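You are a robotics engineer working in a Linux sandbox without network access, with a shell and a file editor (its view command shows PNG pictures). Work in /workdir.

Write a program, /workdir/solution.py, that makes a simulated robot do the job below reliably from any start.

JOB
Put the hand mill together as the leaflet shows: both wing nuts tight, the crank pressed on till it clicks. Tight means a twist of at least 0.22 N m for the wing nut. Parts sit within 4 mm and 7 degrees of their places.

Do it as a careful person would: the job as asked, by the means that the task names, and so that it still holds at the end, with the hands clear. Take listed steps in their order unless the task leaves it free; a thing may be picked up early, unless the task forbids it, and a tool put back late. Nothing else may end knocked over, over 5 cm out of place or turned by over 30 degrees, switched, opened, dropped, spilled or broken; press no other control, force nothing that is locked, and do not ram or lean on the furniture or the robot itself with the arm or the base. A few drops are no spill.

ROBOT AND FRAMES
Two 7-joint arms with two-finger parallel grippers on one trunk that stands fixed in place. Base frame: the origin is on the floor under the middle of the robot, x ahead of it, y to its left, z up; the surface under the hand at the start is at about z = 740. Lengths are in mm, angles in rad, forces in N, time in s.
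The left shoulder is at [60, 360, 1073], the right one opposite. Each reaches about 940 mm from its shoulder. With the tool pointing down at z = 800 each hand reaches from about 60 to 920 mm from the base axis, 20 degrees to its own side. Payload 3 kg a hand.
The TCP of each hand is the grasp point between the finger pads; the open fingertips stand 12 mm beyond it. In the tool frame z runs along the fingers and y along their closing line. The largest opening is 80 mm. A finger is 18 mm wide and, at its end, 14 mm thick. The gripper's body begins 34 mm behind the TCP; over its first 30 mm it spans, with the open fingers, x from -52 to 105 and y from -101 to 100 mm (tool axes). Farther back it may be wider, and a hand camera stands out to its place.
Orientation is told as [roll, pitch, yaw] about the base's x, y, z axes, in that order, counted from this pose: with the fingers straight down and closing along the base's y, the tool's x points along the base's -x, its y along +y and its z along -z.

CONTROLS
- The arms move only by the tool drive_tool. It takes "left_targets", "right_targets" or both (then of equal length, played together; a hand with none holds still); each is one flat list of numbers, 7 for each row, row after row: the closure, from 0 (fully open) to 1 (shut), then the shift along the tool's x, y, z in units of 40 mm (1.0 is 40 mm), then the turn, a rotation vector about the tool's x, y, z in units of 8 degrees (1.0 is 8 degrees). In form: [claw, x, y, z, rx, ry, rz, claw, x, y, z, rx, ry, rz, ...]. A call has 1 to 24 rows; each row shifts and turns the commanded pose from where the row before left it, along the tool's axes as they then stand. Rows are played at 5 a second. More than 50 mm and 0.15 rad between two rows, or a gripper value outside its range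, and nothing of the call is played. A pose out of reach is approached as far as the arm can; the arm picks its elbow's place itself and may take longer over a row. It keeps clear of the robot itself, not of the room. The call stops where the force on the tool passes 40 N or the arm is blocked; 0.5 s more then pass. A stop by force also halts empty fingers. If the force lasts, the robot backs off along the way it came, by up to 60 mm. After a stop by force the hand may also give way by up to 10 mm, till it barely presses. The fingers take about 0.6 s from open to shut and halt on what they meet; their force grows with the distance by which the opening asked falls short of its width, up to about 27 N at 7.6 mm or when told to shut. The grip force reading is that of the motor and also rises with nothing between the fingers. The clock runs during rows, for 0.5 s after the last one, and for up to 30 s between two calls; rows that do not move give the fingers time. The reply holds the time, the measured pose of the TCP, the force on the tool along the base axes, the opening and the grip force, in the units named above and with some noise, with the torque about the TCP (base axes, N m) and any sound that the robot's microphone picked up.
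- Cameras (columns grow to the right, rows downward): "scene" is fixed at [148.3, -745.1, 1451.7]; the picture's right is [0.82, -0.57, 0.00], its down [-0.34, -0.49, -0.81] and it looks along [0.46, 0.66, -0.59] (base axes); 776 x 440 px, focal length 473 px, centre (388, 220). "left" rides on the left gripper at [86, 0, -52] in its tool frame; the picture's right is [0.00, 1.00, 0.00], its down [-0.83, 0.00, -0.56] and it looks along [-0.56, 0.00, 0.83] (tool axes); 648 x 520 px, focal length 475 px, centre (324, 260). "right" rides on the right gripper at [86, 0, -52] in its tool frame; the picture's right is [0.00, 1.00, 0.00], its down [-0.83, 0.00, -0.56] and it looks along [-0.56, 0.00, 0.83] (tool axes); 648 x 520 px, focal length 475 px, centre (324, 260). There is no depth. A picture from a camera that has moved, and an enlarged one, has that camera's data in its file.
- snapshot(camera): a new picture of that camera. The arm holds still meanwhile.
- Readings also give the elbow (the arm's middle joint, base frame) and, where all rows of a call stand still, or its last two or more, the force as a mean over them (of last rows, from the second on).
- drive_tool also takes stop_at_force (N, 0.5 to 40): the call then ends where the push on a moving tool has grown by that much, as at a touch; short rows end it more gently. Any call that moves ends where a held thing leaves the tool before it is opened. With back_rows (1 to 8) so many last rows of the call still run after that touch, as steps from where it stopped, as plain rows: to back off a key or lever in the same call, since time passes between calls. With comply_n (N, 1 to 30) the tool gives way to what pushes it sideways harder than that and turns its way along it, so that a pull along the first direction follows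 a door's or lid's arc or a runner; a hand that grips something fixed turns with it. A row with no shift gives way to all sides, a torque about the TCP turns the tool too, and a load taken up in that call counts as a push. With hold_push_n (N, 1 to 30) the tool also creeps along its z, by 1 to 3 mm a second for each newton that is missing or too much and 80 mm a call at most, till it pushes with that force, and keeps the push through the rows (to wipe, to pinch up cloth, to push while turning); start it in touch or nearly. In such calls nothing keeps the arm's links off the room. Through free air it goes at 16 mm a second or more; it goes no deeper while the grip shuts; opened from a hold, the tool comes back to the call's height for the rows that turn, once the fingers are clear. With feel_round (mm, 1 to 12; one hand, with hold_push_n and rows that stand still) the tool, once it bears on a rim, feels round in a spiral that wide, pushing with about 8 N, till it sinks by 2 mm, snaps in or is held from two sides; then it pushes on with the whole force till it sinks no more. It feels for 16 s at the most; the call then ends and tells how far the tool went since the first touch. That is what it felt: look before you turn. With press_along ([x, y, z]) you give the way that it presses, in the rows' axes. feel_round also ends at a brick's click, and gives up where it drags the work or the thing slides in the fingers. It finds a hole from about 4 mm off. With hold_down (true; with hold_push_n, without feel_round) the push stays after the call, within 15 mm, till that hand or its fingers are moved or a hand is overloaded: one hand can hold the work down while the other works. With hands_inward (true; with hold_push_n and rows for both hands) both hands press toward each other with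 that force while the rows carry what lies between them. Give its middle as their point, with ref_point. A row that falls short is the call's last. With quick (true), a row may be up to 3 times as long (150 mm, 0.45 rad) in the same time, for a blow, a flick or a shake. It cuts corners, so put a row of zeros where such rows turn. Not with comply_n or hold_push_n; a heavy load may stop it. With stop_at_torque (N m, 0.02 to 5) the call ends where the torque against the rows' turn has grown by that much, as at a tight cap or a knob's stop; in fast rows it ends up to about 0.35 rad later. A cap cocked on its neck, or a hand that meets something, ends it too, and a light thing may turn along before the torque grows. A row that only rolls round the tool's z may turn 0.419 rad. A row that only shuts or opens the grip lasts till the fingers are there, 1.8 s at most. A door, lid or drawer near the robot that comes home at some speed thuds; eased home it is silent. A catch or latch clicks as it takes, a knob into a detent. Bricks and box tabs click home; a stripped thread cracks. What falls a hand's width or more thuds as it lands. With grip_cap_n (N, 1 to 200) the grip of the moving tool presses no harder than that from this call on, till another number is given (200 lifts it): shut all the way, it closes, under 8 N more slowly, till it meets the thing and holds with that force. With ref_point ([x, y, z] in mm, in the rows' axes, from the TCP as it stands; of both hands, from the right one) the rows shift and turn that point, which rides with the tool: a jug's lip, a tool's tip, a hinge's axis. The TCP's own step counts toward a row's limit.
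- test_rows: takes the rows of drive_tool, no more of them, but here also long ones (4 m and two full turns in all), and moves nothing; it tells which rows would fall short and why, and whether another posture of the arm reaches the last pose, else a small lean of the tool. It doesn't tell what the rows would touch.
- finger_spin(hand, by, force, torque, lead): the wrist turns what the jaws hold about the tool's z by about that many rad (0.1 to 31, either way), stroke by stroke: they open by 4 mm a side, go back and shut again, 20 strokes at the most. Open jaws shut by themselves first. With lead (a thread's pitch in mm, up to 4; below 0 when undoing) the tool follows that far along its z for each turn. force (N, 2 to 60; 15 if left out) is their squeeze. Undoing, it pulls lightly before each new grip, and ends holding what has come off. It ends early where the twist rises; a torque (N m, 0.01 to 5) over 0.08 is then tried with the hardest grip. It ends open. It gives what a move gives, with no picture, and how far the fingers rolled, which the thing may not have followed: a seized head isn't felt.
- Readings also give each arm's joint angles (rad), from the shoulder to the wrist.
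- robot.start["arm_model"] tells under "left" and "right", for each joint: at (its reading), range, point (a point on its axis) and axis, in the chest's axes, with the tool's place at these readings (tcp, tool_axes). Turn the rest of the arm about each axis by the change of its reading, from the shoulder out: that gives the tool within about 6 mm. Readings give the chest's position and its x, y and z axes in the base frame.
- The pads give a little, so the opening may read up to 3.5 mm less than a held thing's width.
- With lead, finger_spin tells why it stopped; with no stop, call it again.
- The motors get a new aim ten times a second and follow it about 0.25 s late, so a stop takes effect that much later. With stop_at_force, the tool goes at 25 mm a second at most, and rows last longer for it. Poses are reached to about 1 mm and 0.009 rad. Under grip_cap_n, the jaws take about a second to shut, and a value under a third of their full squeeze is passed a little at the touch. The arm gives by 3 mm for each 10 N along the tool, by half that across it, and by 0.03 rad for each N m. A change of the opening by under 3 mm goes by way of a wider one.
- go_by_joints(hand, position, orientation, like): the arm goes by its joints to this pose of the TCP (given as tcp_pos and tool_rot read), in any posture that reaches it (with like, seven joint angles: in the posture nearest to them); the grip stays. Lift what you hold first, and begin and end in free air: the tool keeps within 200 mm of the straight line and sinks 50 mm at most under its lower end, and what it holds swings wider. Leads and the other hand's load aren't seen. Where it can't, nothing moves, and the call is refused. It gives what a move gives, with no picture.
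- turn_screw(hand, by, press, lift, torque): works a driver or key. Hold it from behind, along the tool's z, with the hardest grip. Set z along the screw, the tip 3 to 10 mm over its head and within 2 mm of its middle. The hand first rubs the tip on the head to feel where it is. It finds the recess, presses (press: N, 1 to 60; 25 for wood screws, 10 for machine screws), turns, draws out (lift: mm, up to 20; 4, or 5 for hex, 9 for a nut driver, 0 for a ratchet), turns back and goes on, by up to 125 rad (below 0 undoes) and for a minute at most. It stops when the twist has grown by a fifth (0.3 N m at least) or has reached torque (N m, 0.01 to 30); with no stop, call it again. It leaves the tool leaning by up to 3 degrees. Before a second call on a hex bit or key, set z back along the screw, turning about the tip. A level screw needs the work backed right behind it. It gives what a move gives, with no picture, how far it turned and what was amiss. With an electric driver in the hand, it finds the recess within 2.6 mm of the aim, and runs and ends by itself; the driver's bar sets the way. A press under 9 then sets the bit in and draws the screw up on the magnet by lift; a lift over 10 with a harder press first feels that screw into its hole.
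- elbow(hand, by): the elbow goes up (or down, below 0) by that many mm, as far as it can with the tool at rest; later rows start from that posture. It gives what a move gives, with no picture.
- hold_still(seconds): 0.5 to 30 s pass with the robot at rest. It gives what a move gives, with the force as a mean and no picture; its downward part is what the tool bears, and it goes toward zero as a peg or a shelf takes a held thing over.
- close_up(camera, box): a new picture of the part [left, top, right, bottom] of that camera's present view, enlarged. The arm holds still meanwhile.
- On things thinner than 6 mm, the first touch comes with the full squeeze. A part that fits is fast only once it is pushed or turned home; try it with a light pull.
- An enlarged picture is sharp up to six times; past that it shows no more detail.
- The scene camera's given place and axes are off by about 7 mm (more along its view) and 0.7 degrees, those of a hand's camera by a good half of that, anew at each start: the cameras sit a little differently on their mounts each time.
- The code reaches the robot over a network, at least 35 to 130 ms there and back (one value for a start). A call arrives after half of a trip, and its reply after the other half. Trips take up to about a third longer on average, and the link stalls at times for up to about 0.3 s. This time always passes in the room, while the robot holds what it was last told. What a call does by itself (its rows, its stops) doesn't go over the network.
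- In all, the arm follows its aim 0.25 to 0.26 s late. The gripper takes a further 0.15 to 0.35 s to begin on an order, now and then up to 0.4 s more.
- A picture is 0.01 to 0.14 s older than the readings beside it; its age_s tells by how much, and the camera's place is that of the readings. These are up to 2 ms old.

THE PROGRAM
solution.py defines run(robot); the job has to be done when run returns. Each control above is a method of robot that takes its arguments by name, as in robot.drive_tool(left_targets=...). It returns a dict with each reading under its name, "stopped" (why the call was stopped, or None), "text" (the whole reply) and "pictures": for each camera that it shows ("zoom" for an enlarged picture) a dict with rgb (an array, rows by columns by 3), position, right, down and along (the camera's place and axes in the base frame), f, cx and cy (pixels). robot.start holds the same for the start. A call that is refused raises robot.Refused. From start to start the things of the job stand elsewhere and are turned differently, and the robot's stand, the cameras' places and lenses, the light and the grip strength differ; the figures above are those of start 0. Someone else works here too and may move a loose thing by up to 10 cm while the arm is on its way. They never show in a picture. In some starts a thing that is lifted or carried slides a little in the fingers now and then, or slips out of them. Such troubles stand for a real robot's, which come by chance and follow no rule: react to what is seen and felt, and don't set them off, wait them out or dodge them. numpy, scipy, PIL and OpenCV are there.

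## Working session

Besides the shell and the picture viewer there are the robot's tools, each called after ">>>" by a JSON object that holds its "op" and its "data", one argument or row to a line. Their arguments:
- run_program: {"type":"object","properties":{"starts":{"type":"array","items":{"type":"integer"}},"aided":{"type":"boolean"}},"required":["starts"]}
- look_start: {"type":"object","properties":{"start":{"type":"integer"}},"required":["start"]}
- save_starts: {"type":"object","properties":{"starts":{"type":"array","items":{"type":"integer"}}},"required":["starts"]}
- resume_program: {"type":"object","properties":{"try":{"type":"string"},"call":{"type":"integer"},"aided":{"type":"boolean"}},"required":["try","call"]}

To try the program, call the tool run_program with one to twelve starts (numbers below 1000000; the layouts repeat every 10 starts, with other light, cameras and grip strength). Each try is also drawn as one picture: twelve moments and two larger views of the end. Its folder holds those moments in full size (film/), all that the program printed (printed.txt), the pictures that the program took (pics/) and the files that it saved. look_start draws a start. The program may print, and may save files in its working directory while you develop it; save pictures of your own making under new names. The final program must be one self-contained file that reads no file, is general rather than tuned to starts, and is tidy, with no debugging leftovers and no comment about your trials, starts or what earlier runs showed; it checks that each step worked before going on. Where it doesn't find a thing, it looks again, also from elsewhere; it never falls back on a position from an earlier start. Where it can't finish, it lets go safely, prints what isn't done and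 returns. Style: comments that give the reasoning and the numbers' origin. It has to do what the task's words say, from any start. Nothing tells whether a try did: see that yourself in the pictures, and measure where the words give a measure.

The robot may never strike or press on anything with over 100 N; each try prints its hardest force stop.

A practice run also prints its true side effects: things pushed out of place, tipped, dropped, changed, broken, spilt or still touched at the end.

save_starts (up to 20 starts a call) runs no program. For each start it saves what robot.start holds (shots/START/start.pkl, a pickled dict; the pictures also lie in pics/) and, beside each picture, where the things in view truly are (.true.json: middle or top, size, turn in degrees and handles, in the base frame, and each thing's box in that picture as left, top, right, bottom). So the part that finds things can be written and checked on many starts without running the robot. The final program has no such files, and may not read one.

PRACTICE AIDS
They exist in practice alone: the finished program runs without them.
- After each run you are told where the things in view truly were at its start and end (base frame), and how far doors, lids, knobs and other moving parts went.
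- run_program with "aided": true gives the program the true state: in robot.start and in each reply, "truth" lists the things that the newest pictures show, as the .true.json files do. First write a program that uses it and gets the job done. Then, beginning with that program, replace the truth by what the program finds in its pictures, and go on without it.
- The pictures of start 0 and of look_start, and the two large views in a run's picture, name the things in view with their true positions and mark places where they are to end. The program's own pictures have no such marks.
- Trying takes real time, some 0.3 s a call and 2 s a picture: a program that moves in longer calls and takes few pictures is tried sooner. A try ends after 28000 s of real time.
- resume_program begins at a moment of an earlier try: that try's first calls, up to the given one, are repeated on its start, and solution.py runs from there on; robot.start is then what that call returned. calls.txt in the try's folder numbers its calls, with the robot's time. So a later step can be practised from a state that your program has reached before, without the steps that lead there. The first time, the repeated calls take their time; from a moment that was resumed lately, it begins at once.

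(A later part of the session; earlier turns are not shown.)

```bash
cd /workdir; cat src/27_grips.py src/30_arm.py
```

```text
class Grip:
    """The tool's pose in a part's frame, with the opening to come with and the width to be met.
    The part is mounted turned by roll about its axis; with no roll the grip only serves to move it."""

    def __init__(self, place, along, camera, opening, width, cost=0.0, roll=0.0):
        self.pose = pose(place, axes_from(along, camera))
        self.opening, self.width, self.cost, self.roll = opening, width, cost, roll


def leaning(angle, towards=-Y, down=-Z):
    return np.cos(angle) * down + np.sin(angle) * towards


ANY_TURN = np.arange(24) * np.pi / 12
HALF_TURN = (0, np.pi)


class Part(Thing):
    """A loose part.  Along its axis, counted from its home, it meets the mill at entry and is
    brought on to release (a stop up to leeway short of that will do), where the jaws open to let_go.
    twins are the turns about its axis that make no difference to it.  push is where its back is
    pushed home from there: (y, z, opening).  watch is the other hand's view: (target, heading, dip, reach)."""
    side, twins, push = "left", HALF_TURN, None
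    watch = vec(0, 55, 0), np.pi / 2, 0.65, 350
    force = 5  # ends the sliding on; a good fit takes 1 to 2 N

    def __init__(self, name, shape, home, grips, *rests):
        super().__init__(name, shape, *rests)
        self.home, self.grips = home, grips
        self.on_mill = self.done = False
        self.last_seen = None

    def lost(self):
        self.last_seen, self.pose, self.on_mill = self.middle, None, False


class Auger(Part):
    twins, entry, release, leeway, let_go, push, force = ANY_TURN, 132, 30, 12, 50, (166, 0, 0), 8

    def __init__(self):
        # Held at its last flight, so that most of it is in the housing when the fingers get there.
        grips = [Grip((0, 118, 0), leaning(lean), Y, 60, 36, abs(lean - 0.35)) for lean in (0.2, 0.35, 0.5)]
        grips += [Grip((0, 90, 1), leaning(lean), side * Y, 55, 35, 1, None)
                  for lean in (-0.5, 0, 0.5) for side in (-1, 1)]
        super().__init__("auger", auger_shape(), pose((0, -132, 0)), grips, resting(18))


def in_rack(height):
    return resting(height, turn(-Z * 0.5), 1.0)


class EaredPlate(Part):
    twins, entry, release, leeway, let_go, push = (0,), 59.5, 23, 14, 14, (3.5, 0, 44)

    def __init__(self):
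        # Pinched high on its face, over its middle as far as the arm's stretch to the rack allows.
        grips = [Grip((x, 0, z), leaning(lean, X), -X, 35, 7, -x / 10)
                 for x, z, lean in ((-10, 33, 0.7), (-18, 29, 0.85), (-27, 22, 0.9))]
        super().__init__("eared plate", eared_shape(), pose((0, 3.5, 0)), grips, in_rack(47.4))


class HubbedPlate(Part):
    twins, entry, release, leeway, let_go, push = (0,), 27, 16.5, 2.5, 12, (28, 11, 0)

    def __init__(self):
        grips = [Grip((x, 3.5, z), leaning(lean, X), -X, 25, 7, -x / 10)
                 for x, z, lean in ((-14, 39, 0.7), (-22, 34, 0.85), (-30, 27, 0.9))]
        super().__init__("hubbed plate", hubbed_shape(), pose((0, 7, 0)), grips, in_rack(46.4))


class Bridge(Part):
    # The far boss has a long lever on the fingers, hence the low force.
    entry, release, leeway, let_go, push, force = 52.5, 8, 20, 27, (42, 0, 0), 4

    def __init__(self):
        # By a boss: behind the bar there is no room for a finger on the mill.
        grips = [Grip((side * STUD_X, 17, 5), leaning(lean), Y, 40, 19, lean + 0.2 * side)
                 for side in (-1, 1) for lean in (0.17, 0.35, 0.5)]
        grips += [Grip((side * STUD_X, 19, 6), leaning(lean), way * Y, 36, 19, 1, None)
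                  for side in (-1, 1) for way in (-1, 1) for lean in (-0.5, 0, 0.5)]
        grips += [Grip((x, 34.5, 6), leaning(lean, X), way * X, 30, 7, 1, None)
                  for x in (-30, 30) for way in (-1, 1) for lean in (-0.5, 0, 0.5)]
        super().__init__("bridge", bridge_shape(), pose((0, 7, 0)), grips, resting(10))


class WingNut(Part):
    # It slides on till the thread begins, 6 mm from its seat; the thread's pitch is 1 mm.
    entry, release, leeway, let_go, force = 14.5, 3.5, 4.5, 48, 4
    thread = 6.0

    def __init__(self, side):
        # By the hub, with the wings between the fingers.  The leaning grips get it out from under the mill.
        grips = [Grip((0, 14, 0), -Y, Z, 30, 14)]
        for lean, skew in itertools.product((-0.5, 0, 0.45, 0.85), (-0.45, 0, 0.45, np.pi / 2)):
            across = turn(Y * skew) @ Z
            grips.append(Grip((0, 16.5, 0), leaning(lean, across, -Y), across,
                              *((50, 35) if skew > 1 else (34, 14)), 1 + abs(lean) + abs(skew), None))
        super().__init__("wing nut", nut_shape(), pose((side * STUD_X, 45, 0)), grips, resting(0, UPRIGHT, np.pi))
        self.watch = vec(side * STUD_X, 60, 0), np.pi / 2, 0.8, 330


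class Crank(Part):
    # Its catch takes at 5 to 10 N.
    side, twins, entry, release, leeway, let_go, force = "right", (0,), 18, -6, 12, 40, 14
    watch = vec(20, -140, 0), -0.84, 0.84, 380

    def __init__(self):
        # By the handle, whichever side is up.  The lean keeps the hand off the crank's arm when that hangs down.
        grips = [Grip((95, 58, 4 * up), leaning(0.42, down=-up * Z), Y, 45, 23.5, 0, roll)
                 for up, roll in ((1, 0), (-1, np.pi))]
        grips += [Grip((x, 10.5, 3 * up), leaning(lean, X, -up * Z), way * X, 35, 9, 1, None)
                  for x in (45, 65) for up in (-1, 1) for way in (-1, 1) for lean in (-0.4, 0, 0.4)]
        super().__init__("crank", crank_shape(), pose((0, -114, 0), turn(Z * np.pi)), grips,
                         resting(12.7), resting(12.7, turn(Y * np.pi)))


class Hopper(Part):
    side, twins, entry, release, leeway, let_go = "right", ANY_TURN, 25.5, 0, 8, 20
    watch = vec(0, -48, 60), -0.97, 0.65, 330

    def __init__(self):
        # Its mouth is wider than the jaws, so it is pinched at the rim.
        grips = [Grip((0, 88, 52), -Y, -way * X, 20, 3.2, 0.2 * (way < 0)) for way in (1, -1)]
        super().__init__("hopper", hopper_shape(), pose((0, -48, 26.5), UPRIGHT), grips, resting(0, UPRIGHT, 0.1))

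# ----------------------------------------------------------------------------
# The arms.
# ----------------------------------------------------------------------------
class Setback(Exception):
    """A step did not work out; it may be tried again."""


def swing_and_twist(axes, middle):
    """Splits tool axes into a lean away from straight down and a yaw within pi of middle."""
    lean = np.cross(-Z, axes[:, 2])
    lean = unit(lean) * np.arctan2(norm(lean), -axes[2, 2])
    flat = turn(-lean) @ axes @ FINGERS_DOWN
    return lean, middle + wrap(np.arctan2(flat[1, 0], flat[0, 0]) - middle)


def hand_axes(lean, yaw):
    return turn(lean) @ turn(Z * yaw) @ FINGERS_DOWN


class Arm:
    def __init__(self, robot, side, readings):
        self.robot, self.side, self.readings = robot, side, readings
        self.sign = 1 if side == "left" else -1
        self.easy_yaw = -1.1 * self.sign  # the last joint's range reaches 2.6 rad to both sides of it
        self.camera = Camera(readings["pictures"][side])
        self.closure = 1 - min(self.opening, 80) / 80
        self.held = self.grip = self.hold = None  # a part, the grip on it, its pose in the tool frame
        self.heard = ""

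    def reading(self, name):
        return np.array(self.readings[f"{self.side}_{name}"], float)

    @property
    def tool(self):
        axes = Rotation.from_euler("xyz", self.reading("tool_rot")).as_matrix() @ FINGERS_DOWN
        return pose(self.reading("tcp_pos"), axes)

    @property
    def opening(self):
        return float(self.reading("opening"))

    def carrying(self, T):
        """The tool's pose that has the held part at T."""
        return T @ inverse(self.hold)

    def numbers(self, poses):
        steps = [inverse(a) @ b for a, b in zip(poses, poses[1:])]
        return [float(n) for step in steps
                for n in (self.closure, *step[:3, 3] / 40, *turn_vector(step[:3, :3]) / np.radians(8))]

    def follow(self, poses, **options):
        """Plays one row for each pose; False if it was stopped on the way."""
        numbers = self.numbers([self.tool, *poses])
        for first in range(0, len(numbers), 24 * 7):
            reply = self.robot.drive_tool(**{f"{self.side}_targets": numbers[first:first + 24 * 7]}, **options)
            self.readings.update(reply)
            self.heard += " ".join(re.findall("heard: .*", reply["text"]))
            if self.held:
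                self.held.pose = self.tool @ self.hold
                if self.opening < 0.6 * self.grip.width:
                    part, self.held = self.held, None
                    part.lost()
                    raise Setback(f"the {part.name} slipped out of the fingers")
            if reply["stopped"]:
                return False
        return True

    def path(self, goals, step):
        """Poses along straight lines through the goals.  Lean and yaw are blended each by itself:
        the shortest turn between two poses can lead through the wrist's stretched position."""
        poses = []
        for start, goal in zip([self.tool, *goals], goals):
            (lean0, yaw0), (lean1, yaw1) = (swing_and_twist(T[:3, :3], self.easy_yaw) for T in (start, goal))
            if abs(wrap(yaw1 - yaw0)) < 0.6:
                yaw1 = yaw0 + wrap(yaw1 - yaw0)
            way = goal[:3, 3] - start[:3, 3]
            if not norm(way) < 2000:
                raise Setback("a goal lies far beyond the arm's reach")
            count = int(np.ceil(max(norm(way) / step, np.hypot(norm(lean1 - lean0), yaw1 - yaw0) / 0.11) - 1e-6))
            poses += [pose(start[:3, 3] + s * way, hand_axes(lean0 + s * (lean1 - lean0), yaw0 + s * (yaw1 - yaw0)))
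                      for s in np.arange(1, count + 1) / max(count, 1)]
        return poses

    def reaches(self, poses):
        some = poses[::-int(np.ceil(len(poses) / 24))][::-1]
        reply = self.robot.test_rows(**{f"{self.side}_targets": self.numbers([self.tool, *some])})
        return "every row is in reach" in reply["text"]

    def move(self, *goals, step=15, **options):
        return self.follow(self.path(goals, step), **options)

    def settle(self, goal, near=0.4):
        """The arm lands about 1 mm and 0.005 rad off its aim, so the rest is made up by the reading."""
        for _ in range(5):
            error = inverse(self.tool) @ goal
            shift, twist = error[:3, 3], turn_vector(error[:3, :3])
            if norm(shift) < near and norm(twist) < 0.006:
                break
            self.move(self.tool @ nudge(np.r_[0.8 * shift, 0.7 * twist * (norm(twist) > 0.004)]), step=5)

    def jaws(self, opening, **options):
        self.closure = 1 - opening / 80
        self.follow([self.tool], **options)

    def twist(self, axis):
        """The torque on the tool about an axis; one reading is noisy by 0.025 N m."""
        torques = [self.reading("torque") @ axis]
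        for _ in range(3):
            self.follow([self.tool])
            torques.append(self.reading("torque") @ axis)
        return float(np.mean(torques))
```

```bash
cd /workdir; cat src/40_vision.py src/50_room.py
```

```text
# ----------------------------------------------------------------------------
# Seeing: things are found by their silhouettes in colour, then measured by their edges.
# ----------------------------------------------------------------------------
CAMERA = pose((86, 0, -52), axes_from((-0.5614, 0, 0.8276), Y))  # a hand's camera in its tool frame
CAMERA_DIP = 0.975  # of its view below the level, when the fingers point down


class Camera:
    """What is learnt about a hand's camera: how it really sits, and the table's colour in it."""

    def __init__(self, picture):
        self.f, self.size = picture["f"], vec(*picture["rgb"].shape[1::-1])
        self.mount = np.eye(4)
        self.table_colour = None

    def box_round(self, tool, point, radius):
        """The part of the picture that shows a ball round a point, for an enlargement."""
        q = apply(inverse(tool @ CAMERA @ self.mount), point)
        half = self.size / 2 * np.clip(2 * radius * self.f / q[2] / self.size[1], 1 / 6, 1)
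        middle = np.clip(q[:2] / q[2] * self.f + self.size / 2, half, self.size - half)
        return [int(n) for n in (*middle - half, *middle + half)]


def viewpoint(target, heading, dip, reach):
    """The tool's pose whose camera looks at target from reach mm away."""
    axes = turn(Z * heading) @ turn(Y * (dip - CAMERA_DIP)) @ FINGERS_DOWN
    return pose(target - axes @ (CAMERA[:3, 3] + reach * CAMERA[:3, 2]), axes)


def ramp(value, low, high):
    return np.clip((value - low) / (high - low), 0, 1)


class View:
    def __init__(self, picture, camera, blinds):
        axes = np.column_stack([picture[name] for name in ("right", "down", "along")])
        self.given = squared_up(pose(picture["position"], axes))
        self.camera, self.blinds = camera, blinds  # blinds: the hands, which hide things
        self.jitter = np.eye(4)  # the arm's reading is off by a few tenths of a mm in each posture
        self.f, self.centre = picture["f"], vec(picture["cx"], picture["cy"]) - 0.5
        # In logarithms a shadow or a colour cast is a mere offset.
        self.log = cv2.GaussianBlur(np.log(np.asarray(picture["rgb"], np.float32) + 10), (0, 0), 0.8)
        self.size = vec(*self.log.shape[1::-1])

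    @property
    def pose(self):
        return self.given @ self.camera.mount @ self.jitter

    def project(self, points):
        q = apply(inverse(self.pose), points)
        return q[..., :2] / np.maximum(q[..., 2:], 1) * self.f + self.centre

    def on_level(self, pixels, z):
        T = self.pose
        pixels = np.asarray(pixels, float)
        rays = np.concatenate([(pixels - self.centre) / self.f, np.ones_like(pixels[..., :1])], -1) @ T[:3, :3].T
        return T[:3, 3] + rays * (z - T[2, 3]) / np.minimum(rays[..., 2:], -1e-6)

    def inside(self, pixels, border=0):
        return np.all((pixels >= border) & (pixels <= self.size - 1 - border), -1)

    def lumps(self, thing):
        return [(colour, self.project(apply(thing.pose, corners))) for colour, corners in thing.shape.lumps]

    def covered(self, things, grow=5):
        """The pixels on these things or on a hand."""
        mask = np.zeros(self.log.shape[:2], np.uint8)
        for thing in [*things, *self.blinds]:
            for (_, corners), (_, pixels) in zip(thing.shape.lumps, self.lumps(thing)):
                if apply(inverse(self.pose) @ thing.pose, corners)[:, 2].min() > 10:
                    fill(mask, pixels)
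        return cv2.dilate(mask, np.ones((grow, grow), np.uint8)) > 0

    def colours(self):
        """For each colour a map from 0 to 1.  The table is the yardstick: against it steel and
        paper are 0.3 to 0.5 less warm, the bridge 0.8 redder, brass 0.6 and light wood 0.15 yellower."""
        red, green, blue = np.moveaxis(self.log, 2, 0)
        tones = np.dstack([red - green, green - blue, (red + green + blue) / 3])
        if self.camera.table_colour is None:
            ahead = self.on_level(np.dstack(np.indices(red.shape)[::-1]), TABLE_GUESS)
            self.camera.table_colour = np.median(tones[in_work_area(ahead) & ~self.covered([])], 0)
        warm, yellow, light = np.moveaxis(tones - self.camera.table_colour, 2, 0)
        plain = ramp(warm, 0.4, 0.25)
        return {"grey": ramp(-warm - yellow, 0.08, 0.2), "red": 1 - plain,
                "brass": ramp(yellow, 0.22, 0.36) * plain,
                "wood": ramp(yellow + 0.15 * light, 0.07, 0.16) * plain}

    def edge_points(self, thing, others):
        """The thing's edges that are in sight: places, pixels, normals in the picture."""
        eye = self.pose[:3, 3]
        spacing = max(thing.shape.size / 70, 3 * norm(thing.middle - eye) / self.f)
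        places, tangents, outs = thing.shape.outline(apply(inverse(thing.pose), eye), spacing)
        # Lifted a little off their own surface, so that it does not hide them.
        lifted, tangents = apply(thing.pose, places + 0.25 * outs), tangents @ thing.pose[:3, :3].T
        places = apply(thing.pose, places)
        pixels = self.project(places)
        seen = self.inside(pixels, 5)
        for other in [thing, *others, *self.blinds]:
            back = inverse(other.pose)
            seen[seen] = ~other.shape.hides(apply(back, lifted[seen]), apply(back, eye))
        along = unit(self.project(places + 0.01 * tangents) - pixels)
        return places[seen], pixels[seen], along[seen] @ [[0, -1], [1, 0]]

    def steps(self, pixels, normals, reach):
        """The four strongest colour steps along each normal: offsets in pixels, and weights."""
        offsets = np.arange(-reach - 2, reach + 3, dtype=np.float32)
        profile = 0
        for aside in (-3, -1.5, 0, 1.5, 3):
            where = (pixels + aside * normals @ [[0, 1], [-1, 0]])[:, None] + normals[:, None] * offsets[:, None]
            profile = profile + cv2.remap(self.log, where.astype(np.float32), None, cv2.INTER_LINEAR,
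                                          borderMode=cv2.BORDER_REPLICATE) / 5
        slope = (profile[:, 2:] - profile[:, :-2]) / 2
        grey = slope.mean(2)
        # A change of hue counts more than one of brightness, which a shadow makes too.
        strength = np.sqrt(grey ** 2 + 6 * ((slope - grey[..., None]) ** 2).sum(2))
        before, here, after = strength[:, :-2], strength[:, 1:-1], strength[:, 2:]
        peak = np.where((here > before) & (here >= after), here, 0)
        fraction = 0.5 * (before - after) / np.minimum(before - 2 * here + after, -1e-9)
        best = np.argsort(-peak, 1)[:, :4]
        peak = np.take_along_axis(peak, best, 1)
        return (np.take_along_axis(offsets[2:-2] + np.clip(fraction, -0.5, 0.5), best, 1),
                peak ** 2 / (peak ** 2 + 0.035 ** 2))


def fill(mask, pixels):
    cv2.fillConvexPoly(mask, cv2.convexHull(np.round(pixels * 8).astype(np.int32)), 1, shift=3)


# Where things can stand: between the table's near edge and its far one, and within the arms' reach.
TABLE_GUESS = 740


def in_work_area(points):
    return (points[..., 0] > 470) & (points[..., 0] < 1120) & (np.abs(points[..., 1]) < 720)


class Silhouettes:
    """Matches the silhouettes of a shape against the colours of a view, shrunk to a handy size."""

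    def __init__(self, view, thing, known, table):
        self.view, self.thing = view, thing
        span = thing.shape.size * view.f / norm(view.on_level(view.centre, table) - view.pose[:3, 3])
        self.scale = min(1.0, 70 / span)
        self.span = span
        free = ~view.covered(known)
        self.pad = int(3 * span * self.scale) + 80
        # +1 on the colour, -1 off it, 0 where something hides the table or the picture ends.
        self.maps = {colour: np.pad(cv2.resize(((2 * view.colours[colour] - 1) * free).astype(np.float32), None,
                                               fx=self.scale, fy=self.scale, interpolation=cv2.INTER_AREA), self.pad)
                     for colour in {colour for colour, _ in thing.shape.lumps}}

    def match(self, T, reach):
        """Slides the silhouette of pose T by up to reach pixels.  Returns the best score, from 1
        (its colours inside and none of them round it) down, and the pose for it."""
        thing = self.thing.at(T)
        lumps = [(colour, (pixels + 0.5) * self.scale - 0.5 + self.pad) for colour, pixels in self.view.lumps(thing)]
        every = np.vstack([pixels for _, pixels in lumps])
        low, high = np.floor(every.min(0)).astype(int) - 4, np.ceil(every.max(0)).astype(int) + 5
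        reach = int(reach * self.scale) + 1
        if low.min() < reach or np.any(high + reach > next(iter(self.maps.values())).shape[::-1]):
            return -1.0, T
        masks = {colour: np.zeros((high - low)[::-1], np.uint8) for colour in self.maps}
        for colour, pixels in lumps:
            fill(masks[colour], pixels - low)
        layers = sum(masks.values())
        scores = 0
        for colour, mask in masks.items():
            inner = (mask > 0) & (layers == 1)
            ring = (cv2.dilate(mask, np.ones((7, 7), np.uint8)) > 0) & (layers == 0)
            kernel = (inner - ring * inner.sum() / max(ring.sum(), 1)) / (2 * max((layers == 1).sum(), 1))
            window = self.maps[colour][low[1] - reach:high[1] + reach, low[0] - reach:high[0] + reach]
            scores = scores + cv2.matchTemplate(window, kernel.astype(np.float32), cv2.TM_CCORR)
        _, score, _, where = cv2.minMaxLoc(scores)
        middle = thing.middle
        moved = self.view.on_level(self.view.project(middle) + (vec(*where) - reach) / self.scale, middle[2])
        return score, shifted(T, moved - middle)

    def search(self, table):
        """The best poses in each part of the picture that has some of the colour, best first."""
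        cell = max(60, 0.6 * self.span)
        found = []
        main = self.maps[self.thing.shape.lumps[0][0]]
        for pixel in itertools.product(*(np.arange(cell / 2, end + cell / 2, cell) for end in self.view.size)):
            (u0, v0), (u1, v1) = (((vec(*pixel) + s * 0.7 * cell) * self.scale + self.pad).astype(int) for s in (-1, 1))
            if (main[v0:v1, u0:u1] > 0).sum() < 0.012 * (self.span * self.scale) ** 2:
                continue
            for rest, period in self.thing.rests:
                middle = apply(rest, self.thing.shape.middle)
                spot = self.view.on_level(pixel, table + middle[2])
                if in_work_area(spot):
                    tries = [self.match(pose(spot, turn(Z * yaw)) @ shifted(rest, -middle), cell / 2)
                             for yaw in np.arange(0, period, np.pi / 12)]
                    found += sorted(tries, key=lambda pair: -pair[0])[:2]
        found = [self.polish(T) for score, T in sorted(found, key=lambda pair: -pair[0])[:12] if score > 0.2]
        return sorted(found, key=lambda pair: -pair[0])

    def polish(self, T):
        """Tries finer turns at the place where the silhouette was found."""
        middle = apply(T, self.thing.shape.middle)
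        return max((self.match(pose(middle, turn(Z * yaw)) @ shifted(T, -middle), 0.15 * self.span)
                    for yaw in np.linspace(-0.2, 0.2, 9)), key=lambda pair: pair[0])


class Loose:
    """A thing whose pose is to be fitted: it may shift and turn along the axes of frame, by about slack."""

    def __init__(self, thing, frame, slack):
        self.thing, self.frame, self.slack = thing, frame, slack


HELD_STILL = [1e-3] * 3 + [1e-5] * 3
JITTER = [0.3] * 3 + [0.0007] * 3
MOUNT = [4] * 3 + [0.01] * 3  # the cameras' given places are off by this much


def fit(views, loose, scales, others=(), cameras=()):
    """Moves the loose things, and the mounts of these cameras, till their edges lie on the colour
    steps in the views.  Each edge point is drawn to the steps within about scale mm, and the
    scale is narrowed round by round.  Returns for each thing the share of its edges that was met."""
    slack = np.concatenate([item.slack for item in loose] + [JITTER] * len(views) + [MOUNT] * len(cameras))
    total = np.zeros(len(slack))
    things = [item.thing for item in loose]
    for scale in scales:
        rows, offsets, weights, owners, widths = [], [], [], [], []
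        for (v, view), (t, item) in itertools.product(enumerate(views), enumerate(loose)):
            places, pixels, normals = view.edge_points(item.thing, [o for o in (*things, *others) if o is not item.thing])
            if len(places) < 4:
                continue
            q = apply(inverse(view.pose), places)
            pixel_mm = q[:, 2] / view.f
            width = np.maximum(scale, 0.6 * pixel_mm)
            offset, weight = view.steps(pixels, normals, int(3 * np.median(width / pixel_mm)) + 2)
            # How far an edge moves along its normal, in mm at its depth, as its place moves.
            slope = np.column_stack([normals, -(normals * q[:, :2]).sum(1) / q[:, 2]])
            local = slope @ view.pose[:3, :3].T @ item.frame[:3, :3]
            row = np.zeros((len(places), len(slack) // 6, 6))
            row[:, t] = np.hstack([local, np.cross(apply(inverse(item.frame), places), local)])
            row[:, len(loose) + v] = -np.hstack([slope, np.cross(q, slope)])
            if view.camera in cameras:
                row[:, len(loose) + len(views) + cameras.index(view.camera)] = row[:, len(loose) + v]
            rows.append(row.reshape(len(places), -1))
            offsets.append(offset * pixel_mm[:, None])
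            weights.append(weight)
            widths.append(width)
            owners.append(np.full(len(places), t))
        if not rows:
            return [0.0] * len(loose)
        rows, offsets, weights, owners, widths = map(np.concatenate, (rows, offsets, weights, owners, widths))
        change = np.zeros(len(slack))
        for _ in range(8):
            share = weights * np.exp(-0.5 * ((offsets - (rows @ change)[:, None]) / widths[:, None]) ** 2)
            share /= share.sum(1, keepdims=True) + 0.15  # the rest stands for "none of these"
            # Neighbouring points err alike, so each counts less than its own scatter would allow.
            trust = share / (0.4 + widths[:, None]) ** 2
            change = np.linalg.solve(rows.T @ (rows * trust.sum(1)[:, None]) + np.diag(slack ** -2.0),
                                     rows.T @ (trust * offsets).sum(1) - total / slack ** 2)
        total += change
        changes = iter(nudge(six) for six in change.reshape(-1, 6))
        for item in loose:
            item.thing.pose = squared_up(item.frame @ next(changes) @ inverse(item.frame) @ item.thing.pose)
        for view in views:
            view.jitter = view.jitter @ next(changes)
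        for camera in cameras:
            camera.mount = camera.mount @ next(changes)
    return [float(share[owners == t].sum() / max((owners == t).sum(), 20)) for t in range(len(loose))]


# ----------------------------------------------------------------------------
# Keeping clear.
# ----------------------------------------------------------------------------
class Room:
    """The table and the things that a hand, and what it carries, must keep clear of."""

    def __init__(self, things, table):
        self.points = np.vstack([np.zeros((0, 3)), *(apply(thing.pose, thing.shape.skin) for thing in things)])
        self.tree = cKDTree(self.points)
        self.table = table

    def gap(self, tool, opening):
        boxes = hand_boxes(opening)
        near = apply(inverse(tool), self.points[self.tree.query_ball_point(backed(tool, 110)[:3, 3], 200)])
        beyond = np.maximum(np.maximum(boxes[:, :1] - near, near - boxes[:, 1:]), 0)
        heights = tool[2, 3] - self.table + (boxes * tool[2, :3]).min(1).sum(1)
        heights[[0, 2]] += 4  # the pads have to come close to the table for flat things
        return min(np.sqrt((beyond ** 2).sum(2).min(initial=1e4)), heights.min())

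    def gap_of(self, thing, T):
        """The gap between a thing at pose T and the other things."""
        return min(self.tree.query(apply(T, thing.shape.skin), distance_upper_bound=100)[0].min(), 100)

    def gap_of_arm(self, arm, tool):
        gap = self.gap(tool, arm.opening)
        if arm.held:
            T = tool @ arm.hold
            gap = min(gap, self.gap_of(arm.held, T), apply(T, arm.held.shape.skin)[:, 2].min() - self.table + 10)
        return gap

    def routes(self, arm, goal):
        """Ways to a goal, the best first: out along the fingers, up, across, down and in.
        Coming within 25 mm of something counts as a detour, and touching rules a way out."""
        start = arm.tool
        least = min(6, self.gap_of_arm(arm, start) - 1, self.gap_of_arm(arm, goal) - 1)
        ways = [[goal]]
        for out, into, rise in itertools.product((0, 100), (0, 100), (0, 50, 100, 170, 250)):
            a, b = backed(start, out), backed(goal, into)
            level = max(a[2, 3], b[2, 3]) + rise
            ways.append([a, shifted(a, Z * (level - a[2, 3])), shifted(b, Z * (level - b[2, 3])), b, goal])
        waiting = []
        for length, way in sorted(((sum(map(distance, [start, *way], way)), way) for way in ways), key=first):
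            while waiting and waiting[0][0] <= length:
                yield waiting.pop(0)[1]
            poses, cost, gap = [], length, least
            for tool in arm.path(way, 12):
                gap = self.gap_of_arm(arm, tool)
                if gap < least:
                    break
                cost += 0.3 * max(25 - gap, 0) ** 2
                # Near things each step is a row; in free air three of them are, which is 180 mm a second.
                if gap < 40 or len(poses) < 2 or not fits_a_row(poses[-2], tool):
                    poses.append(tool)
                else:
                    poses[-1] = tool
            if gap >= least:
                waiting = sorted([*waiting, (cost, poses)], key=first)
        yield from (poses for _, poses in waiting)


def first(items):
    return items[0]


def fits_a_row(A, B):
    return distance(A, B) < 37 and norm(turn_vector(A[:3, :3].T @ B[:3, :3])) < 0.13
```

```bash
cd /workdir; cat src/60_bench.py
```

```text
# ----------------------------------------------------------------------------
# The bench: what is known of the things on it, and how they are found, picked up and put down.
# ----------------------------------------------------------------------------
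class Bench:
    def __init__(self, robot):
        self.robot = robot
        readings = dict(robot.start)
        self.arms = {side: Arm(robot, side, readings) for side in ("left", "right")}
        self.table = TABLE_GUESS
        # The mill is screwed down with its studs to the left; the leaflet leans back, facing the robot.
        self.mill = Thing("mill", mill_shape(), resting(AXIS_HEIGHT, turn(-Z * 0.4), 0.8))
        self.leaflet = Thing("leaflet", leaflet_shape(), resting(0, turn(-Z * 0.6), 1.2))
        self.block = Thing("block", Shape("wood").box((-35, -35, 0), (35, 35, 20)), resting(0, period=np.pi / 2))
        self.rack = Thing("rack", Shape("wood").box((-53, -18, -47), (56, 84, -25)))  # in the eared plate's frame
        self.parts = [Auger(), EaredPlate(), HubbedPlate(), Bridge(), WingNut(-1), WingNut(1), Crank(), Hopper()]

    def other(self, arm):
        return self.arms["right" if arm.side == "left" else "left"]

    def known(self, *but):
        things = self.mill, self.leaflet, self.block, self.rack, *self.parts
        return [thing for thing in things if thing.pose is not None and thing not in but]

    def hand(self, arm, fingers_only=False):
        return Thing("hand", hand_shape(arm.opening, fingers_only)).at(arm.tool)

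    def room(self, arm, *but):
        return Room([*self.known(arm.held, *but), self.hand(self.other(arm))], self.table)

    def home(self, part, offset=0.0, roll=0.0):
        """A part's place on the mill, or a place that far out along its axis."""
        return rolled(self.mill.pose @ part.home @ pose(Y * offset), roll)

    # -- Moving ---------------------------------------------------------------
    def try_travel(self, arm, goal, then=()):
        """Goes to the goal if a clear way to it, and the poses after it, are in reach."""
        room = self.room(arm)
        if room.gap_of_arm(arm, goal) > 2:
            for poses in itertools.islice(room.routes(arm, goal), 3):
                if arm.reaches([*poses, *then] or [goal]):
                    if not arm.follow(poses):
                        raise Setback(f"the {arm.side} arm was stopped on its way")
                    return True
        return False

    def travel(self, arm, goal):
        if not self.try_travel(arm, goal):
            self.park(self.other(arm))
            self.park(arm)
            if not self.try_travel(arm, goal):
                raise Setback(f"the {arm.side} arm has no clear way")

    def park(self, arm):
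        """High over its own side of the table, in the middle of its reach."""
        return self.try_travel(arm, pose((560, 520 * arm.sign, self.table + 340), FINGERS_DOWN))

    # -- Looking --------------------------------------------------------------
    def view(self, arm, picture):
        return View(picture, arm.camera, [self.hand(arm, fingers_only=True), self.hand(self.other(arm))])

    def look(self, arm, point=None, radius=None):
        """A new view, enlarged round a point if one is given."""
        if point is None:
            return self.view(arm, self.robot.snapshot(camera=arm.side)["pictures"][arm.side])
        reply = self.robot.close_up(camera=arm.side, box=arm.camera.box_round(arm.tool, point, radius))
        return self.view(arm, reply["pictures"]["zoom"])

    def looks(self, arm, viewpoints):
        """The views from those of the viewpoints that the arm can get to."""
        for tool in viewpoints:
            if self.try_travel(arm, tool):
                yield self.look(arm)

    def overviews(self, arm, near=None):
        """Viewpoints from three sides of a place, and then over the whole table, nearest first."""
        if near is not None:
            for heading, dip in ((0, 1.15), (-1.5, 0.85), (1.2, 0.85), (-2.8, 1.0)):
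                yield viewpoint(near, heading * arm.sign, dip, 380)
        spots = [vec(x, y * arm.sign, self.table) for x in (640, 860) for y in (-150, 100, 350, 570)]
        near = vec(700, 250 * arm.sign, self.table) if near is None else near
        for spot in sorted(spots, key=lambda spot: norm(spot - near)):
            yield viewpoint(spot, 0, 1.1, 480)

    def sight(self, view, thing, search=True):
        """Looks for a thing in a view, first where it was, and notes its pose if it is there.
        Silhouette and edges each score about 0.75 on the right thing and under 0.55 on a wrong one."""
        others = self.known(thing)
        silhouettes = Silhouettes(view, thing, others, self.table)

        def rated(T, slack):
            found = thing.at(T)
            loose = Loose(found, pose(found.middle), [slack, slack, 0.7, 0.02, 0.02, 0.3])
            share, = fit([view], [loose], (4, 2.5, 1.5, 1, 0.6), others)
            return share + silhouettes.match(found.pose, 0)[0], found.pose

        best = (0, None) if thing.pose is None else rated(thing.pose, 2)
        if search and best[0] < 1.3:
            best = max([best, *(rated(T, 20) for _, T in silhouettes.search(self.table)[:4])], key=first)
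        self.score = best[0]
        if best[0] > 1.15:
            thing.pose = best[1]
        return best[0] > 1.15

    def find(self, arm, part):
        near = part.last_seen if part.pose is None else part.middle
        for looker in (arm, self.other(arm)):
            if not looker.held:
                looker.jaws(80)
                if any(self.sight(view, part) for view in self.looks(looker, self.overviews(looker, near))):
                    return
        raise Setback(f"the {part.name} is not to be seen")

    def find_mill(self, views):
        """Finds the mill, and learns from it how the cameras sit: seen from several sides, it
        can only be in one place.  Its foot also tells the table's height."""
        more = (self.looks(arm, self.overviews(arm)) for arm in self.arms.values())
        if not any(self.sight(view, self.mill) for view in itertools.chain(views, *more)):
            raise Setback("the mill is not to be seen")
        cameras = [arm.camera for arm in self.arms.values()]
        views, middle = [], apply(self.mill.pose, (0, -25, 0))
        for arm in self.arms.values():
            self.park(self.other(arm))
            sides = (0.4, 0.5, 270), (-0.7, 0.9, 240), (-1.6, 0.55, 300), (-2.0, 0.75, 240), (-2.8, 0.8, 250)
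            for view in self.looks(arm, (viewpoint(middle, heading * arm.sign, *rest) for heading, *rest in sides)):
                views.append(view)
                loose = Loose(self.mill, self.mill.pose, [15, 15, 6, 0.002, 0.002, 0.1])
                share, = fit(views, [loose], (6, 4, 2.5, 1.5, 1, 0.6), cameras=cameras)
        if len(views) < 6 or share < 0.5:
            raise Setback("the mill could not be measured")
        self.table = self.mill.pose[2, 3] - AXIS_HEIGHT

    def survey(self):
        """Finds the mill and everything round it; the unmistakable things first, as they hide the others."""
        self.find_mill([self.view(arm, self.robot.start["pictures"][side]) for side, arm in self.arms.items()][::-1])
        auger, eared, hubbed, bridge, *nuts, crank, hopper = self.parts
        for side, wanted in (("right", [self.leaflet, hopper, crank, self.block]),
                             ("left", [hubbed, eared, auger, bridge, *nuts])):
            arm = self.arms[side]
            spots = [apply(self.mill.pose, (x, y * arm.sign, -AXIS_HEIGHT))
                     for x, y in ((130, 260), (40, 150), (60, 400))]
            viewpoints = [viewpoint(spot, 0, 1.0, 490) for spot in spots]
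            if side == "right":
                viewpoints.insert(0, viewpoint(apply(self.mill.pose, (330, -100, -60)), 0, 0.8, 560))
            for view in self.looks(arm, viewpoints):
                wanted = [thing for thing in wanted if not self.sight(view, thing)]
                if not wanted:
                    break
            for part in self.parts:
                if part in wanted:
                    self.find(arm, part)
            self.park(arm)
        self.rack.pose = eared.pose

    # -- Picking up and putting down --------------------------------------------
    def holds(self, arm, part, room, to_mount):
        """The clear ways to grip a part where it lies, best first, as (grip, the part's pose for it)."""
        ways = []
        for grip, twin in itertools.product(part.grips, part.twins):
            T = rolled(part.pose, twin)
            lean, yaw = swing_and_twist((T @ grip.pose)[:3, :3], arm.easy_yaw)
            if (to_mount and grip.roll is None) or norm(lean) > 1.2 or abs(yaw - arm.easy_yaw) > 2.6:
                continue
            gap = min(room.gap(backed(T @ grip.pose, by), grip.opening) for by in (0, 25, 50, HOVER))
            if gap > 4:
                change = norm(turn_vector(T[:3, :3].T @ self.home(part, 0, grip.roll or 0)[:3, :3]))
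                ways.append((grip.cost + norm(lean) / 2 + change / 2 - min(gap, 20) / 15, grip, T))
        return [way[1:] for way in sorted(ways, key=first)]

    def hover(self, arm, part, to_mount):
        """Brings the open hand over a part and makes sure that it still lies there.  Returns the
        grip, or None if there is no way to grip it."""
        for _ in range(4):
            for grip, T in self.holds(arm, part, self.room(arm, part), to_mount)[:8]:
                if abs(arm.opening - grip.opening) > 2:
                    arm.jaws(grip.opening)
                if self.try_travel(arm, backed(T @ grip.pose, HOVER), then=[T @ grip.pose]):
                    break
            else:
                return None
            part.pose = T
            if not self.sight(self.look(arm), part, search=False):
                part.lost()
                self.find(arm, part)
            elif distance(part.pose @ grip.pose, T @ grip.pose) < 8 and norm(turn_vector((inverse(T) @ part.pose)[:3, :3])) < 0.25:
                return grip
        raise Setback(f"the {part.name} keeps being elsewhere")

    def pick(self, arm, part, to_mount):
        """Picks a part up; False if there is no way to grip it."""
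        grip = self.hover(arm, part, to_mount)
        if not grip:
            return False
        tool = part.pose @ grip.pose
        arm.move(backed(tool, HOVER - 10), backed(tool, 35), step=12)
        arm.settle(backed(tool, 35), near=0.7)
        if arm.move(tool, step=5, stop_at_force=5):
            arm.settle(tool)
            arm.jaws(0)
            if abs(arm.opening - grip.width) < 2.5:
                arm.held, arm.grip, arm.hold = part, grip, inverse(arm.tool) @ part.pose
                # 25 mm also clears the rack's slots.
                if arm.move(shifted(tool, Z * 25), step=5, stop_at_force=15):
                    return True
                arm.move(tool, step=5, stop_at_force=10)
        self.let_go(arm, grip.opening)
        raise Setback(f"the fingers did not get hold of the {part.name}")

    def let_go(self, arm, opening):
        arm.held = None
        arm.jaws(opening)
        arm.move(backed(arm.tool, 50), step=8)

    def free_places(self, arm, part, start):
        """Poses like start on bare table with a hand's room round them, the nearest first."""
        room, places = self.room(arm, part), []
        for x, y in itertools.product(range(-40, 161, 40), range(230, 500, 40)):
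            spot = apply(self.mill.pose, (x, y * arm.sign - 60, 0)) - apply(start, part.shape.middle)
            T = shifted(start, spot * (1, 1, 0))
            gap = min(room.gap_of(part, T), room.gap(T @ arm.grip.pose, arm.grip.opening) + 45)
            if self.in_cranks_way(part.at(T)):
                continue
            places.append((distance(T, start) - 10 * min(gap, 50), T))
        return [T for _, T in sorted(places, key=first)]

    def put_down(self, arm, resting_pose):
        """Sets the held part down in a free place, as it would lie at resting_pose."""
        part = arm.held
        for T in self.free_places(arm, part, resting_pose)[:6]:
            if self.try_travel(arm, shifted(arm.carrying(T), Z * 25), then=[arm.carrying(T)]):
                break
        else:
            raise Setback(f"there is no place to put the {part.name} down")
        self.measure(arm, [self.look(arm)])
        arm.move(shifted(arm.carrying(T), Z * 12), step=5)
        arm.settle(shifted(arm.carrying(T), Z * 8), near=0.7)
        arm.move(shifted(arm.carrying(T), -Z * 4), step=2, stop_at_force=3)
        self.let_go(arm, arm.grip.opening)
        part.pose = shifted(T, (part.middle - apply(T, part.shape.middle)) * (1, 1, 0))

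    def set_aside(self, arm, part):
        if not self.pick(arm, part, to_mount=False):
            raise Setback(f"the {part.name} lies where it cannot be gripped")
        self.put_down(arm, shifted(part.pose, -Z * 25))

    def measure(self, arm, views):
        """Measures how the held part sits in the fingers; it can slide and swing between the pads."""
        part = arm.held
        loose = [Loose(part, arm.tool, [3, 1, 3, 0.03, 0.1, 0.03]), Loose(self.mill, self.mill.pose, HELD_STILL)]
        share = fit(views, loose, (3, 2, 1.3, 0.8, 0.5, 0.4), self.known(part, self.mill))[0]
        arm.hold = inverse(arm.tool) @ part.pose
        return share


HOVER = 70  # from this far back the grip's place is in the middle of the hand camera's picture
```

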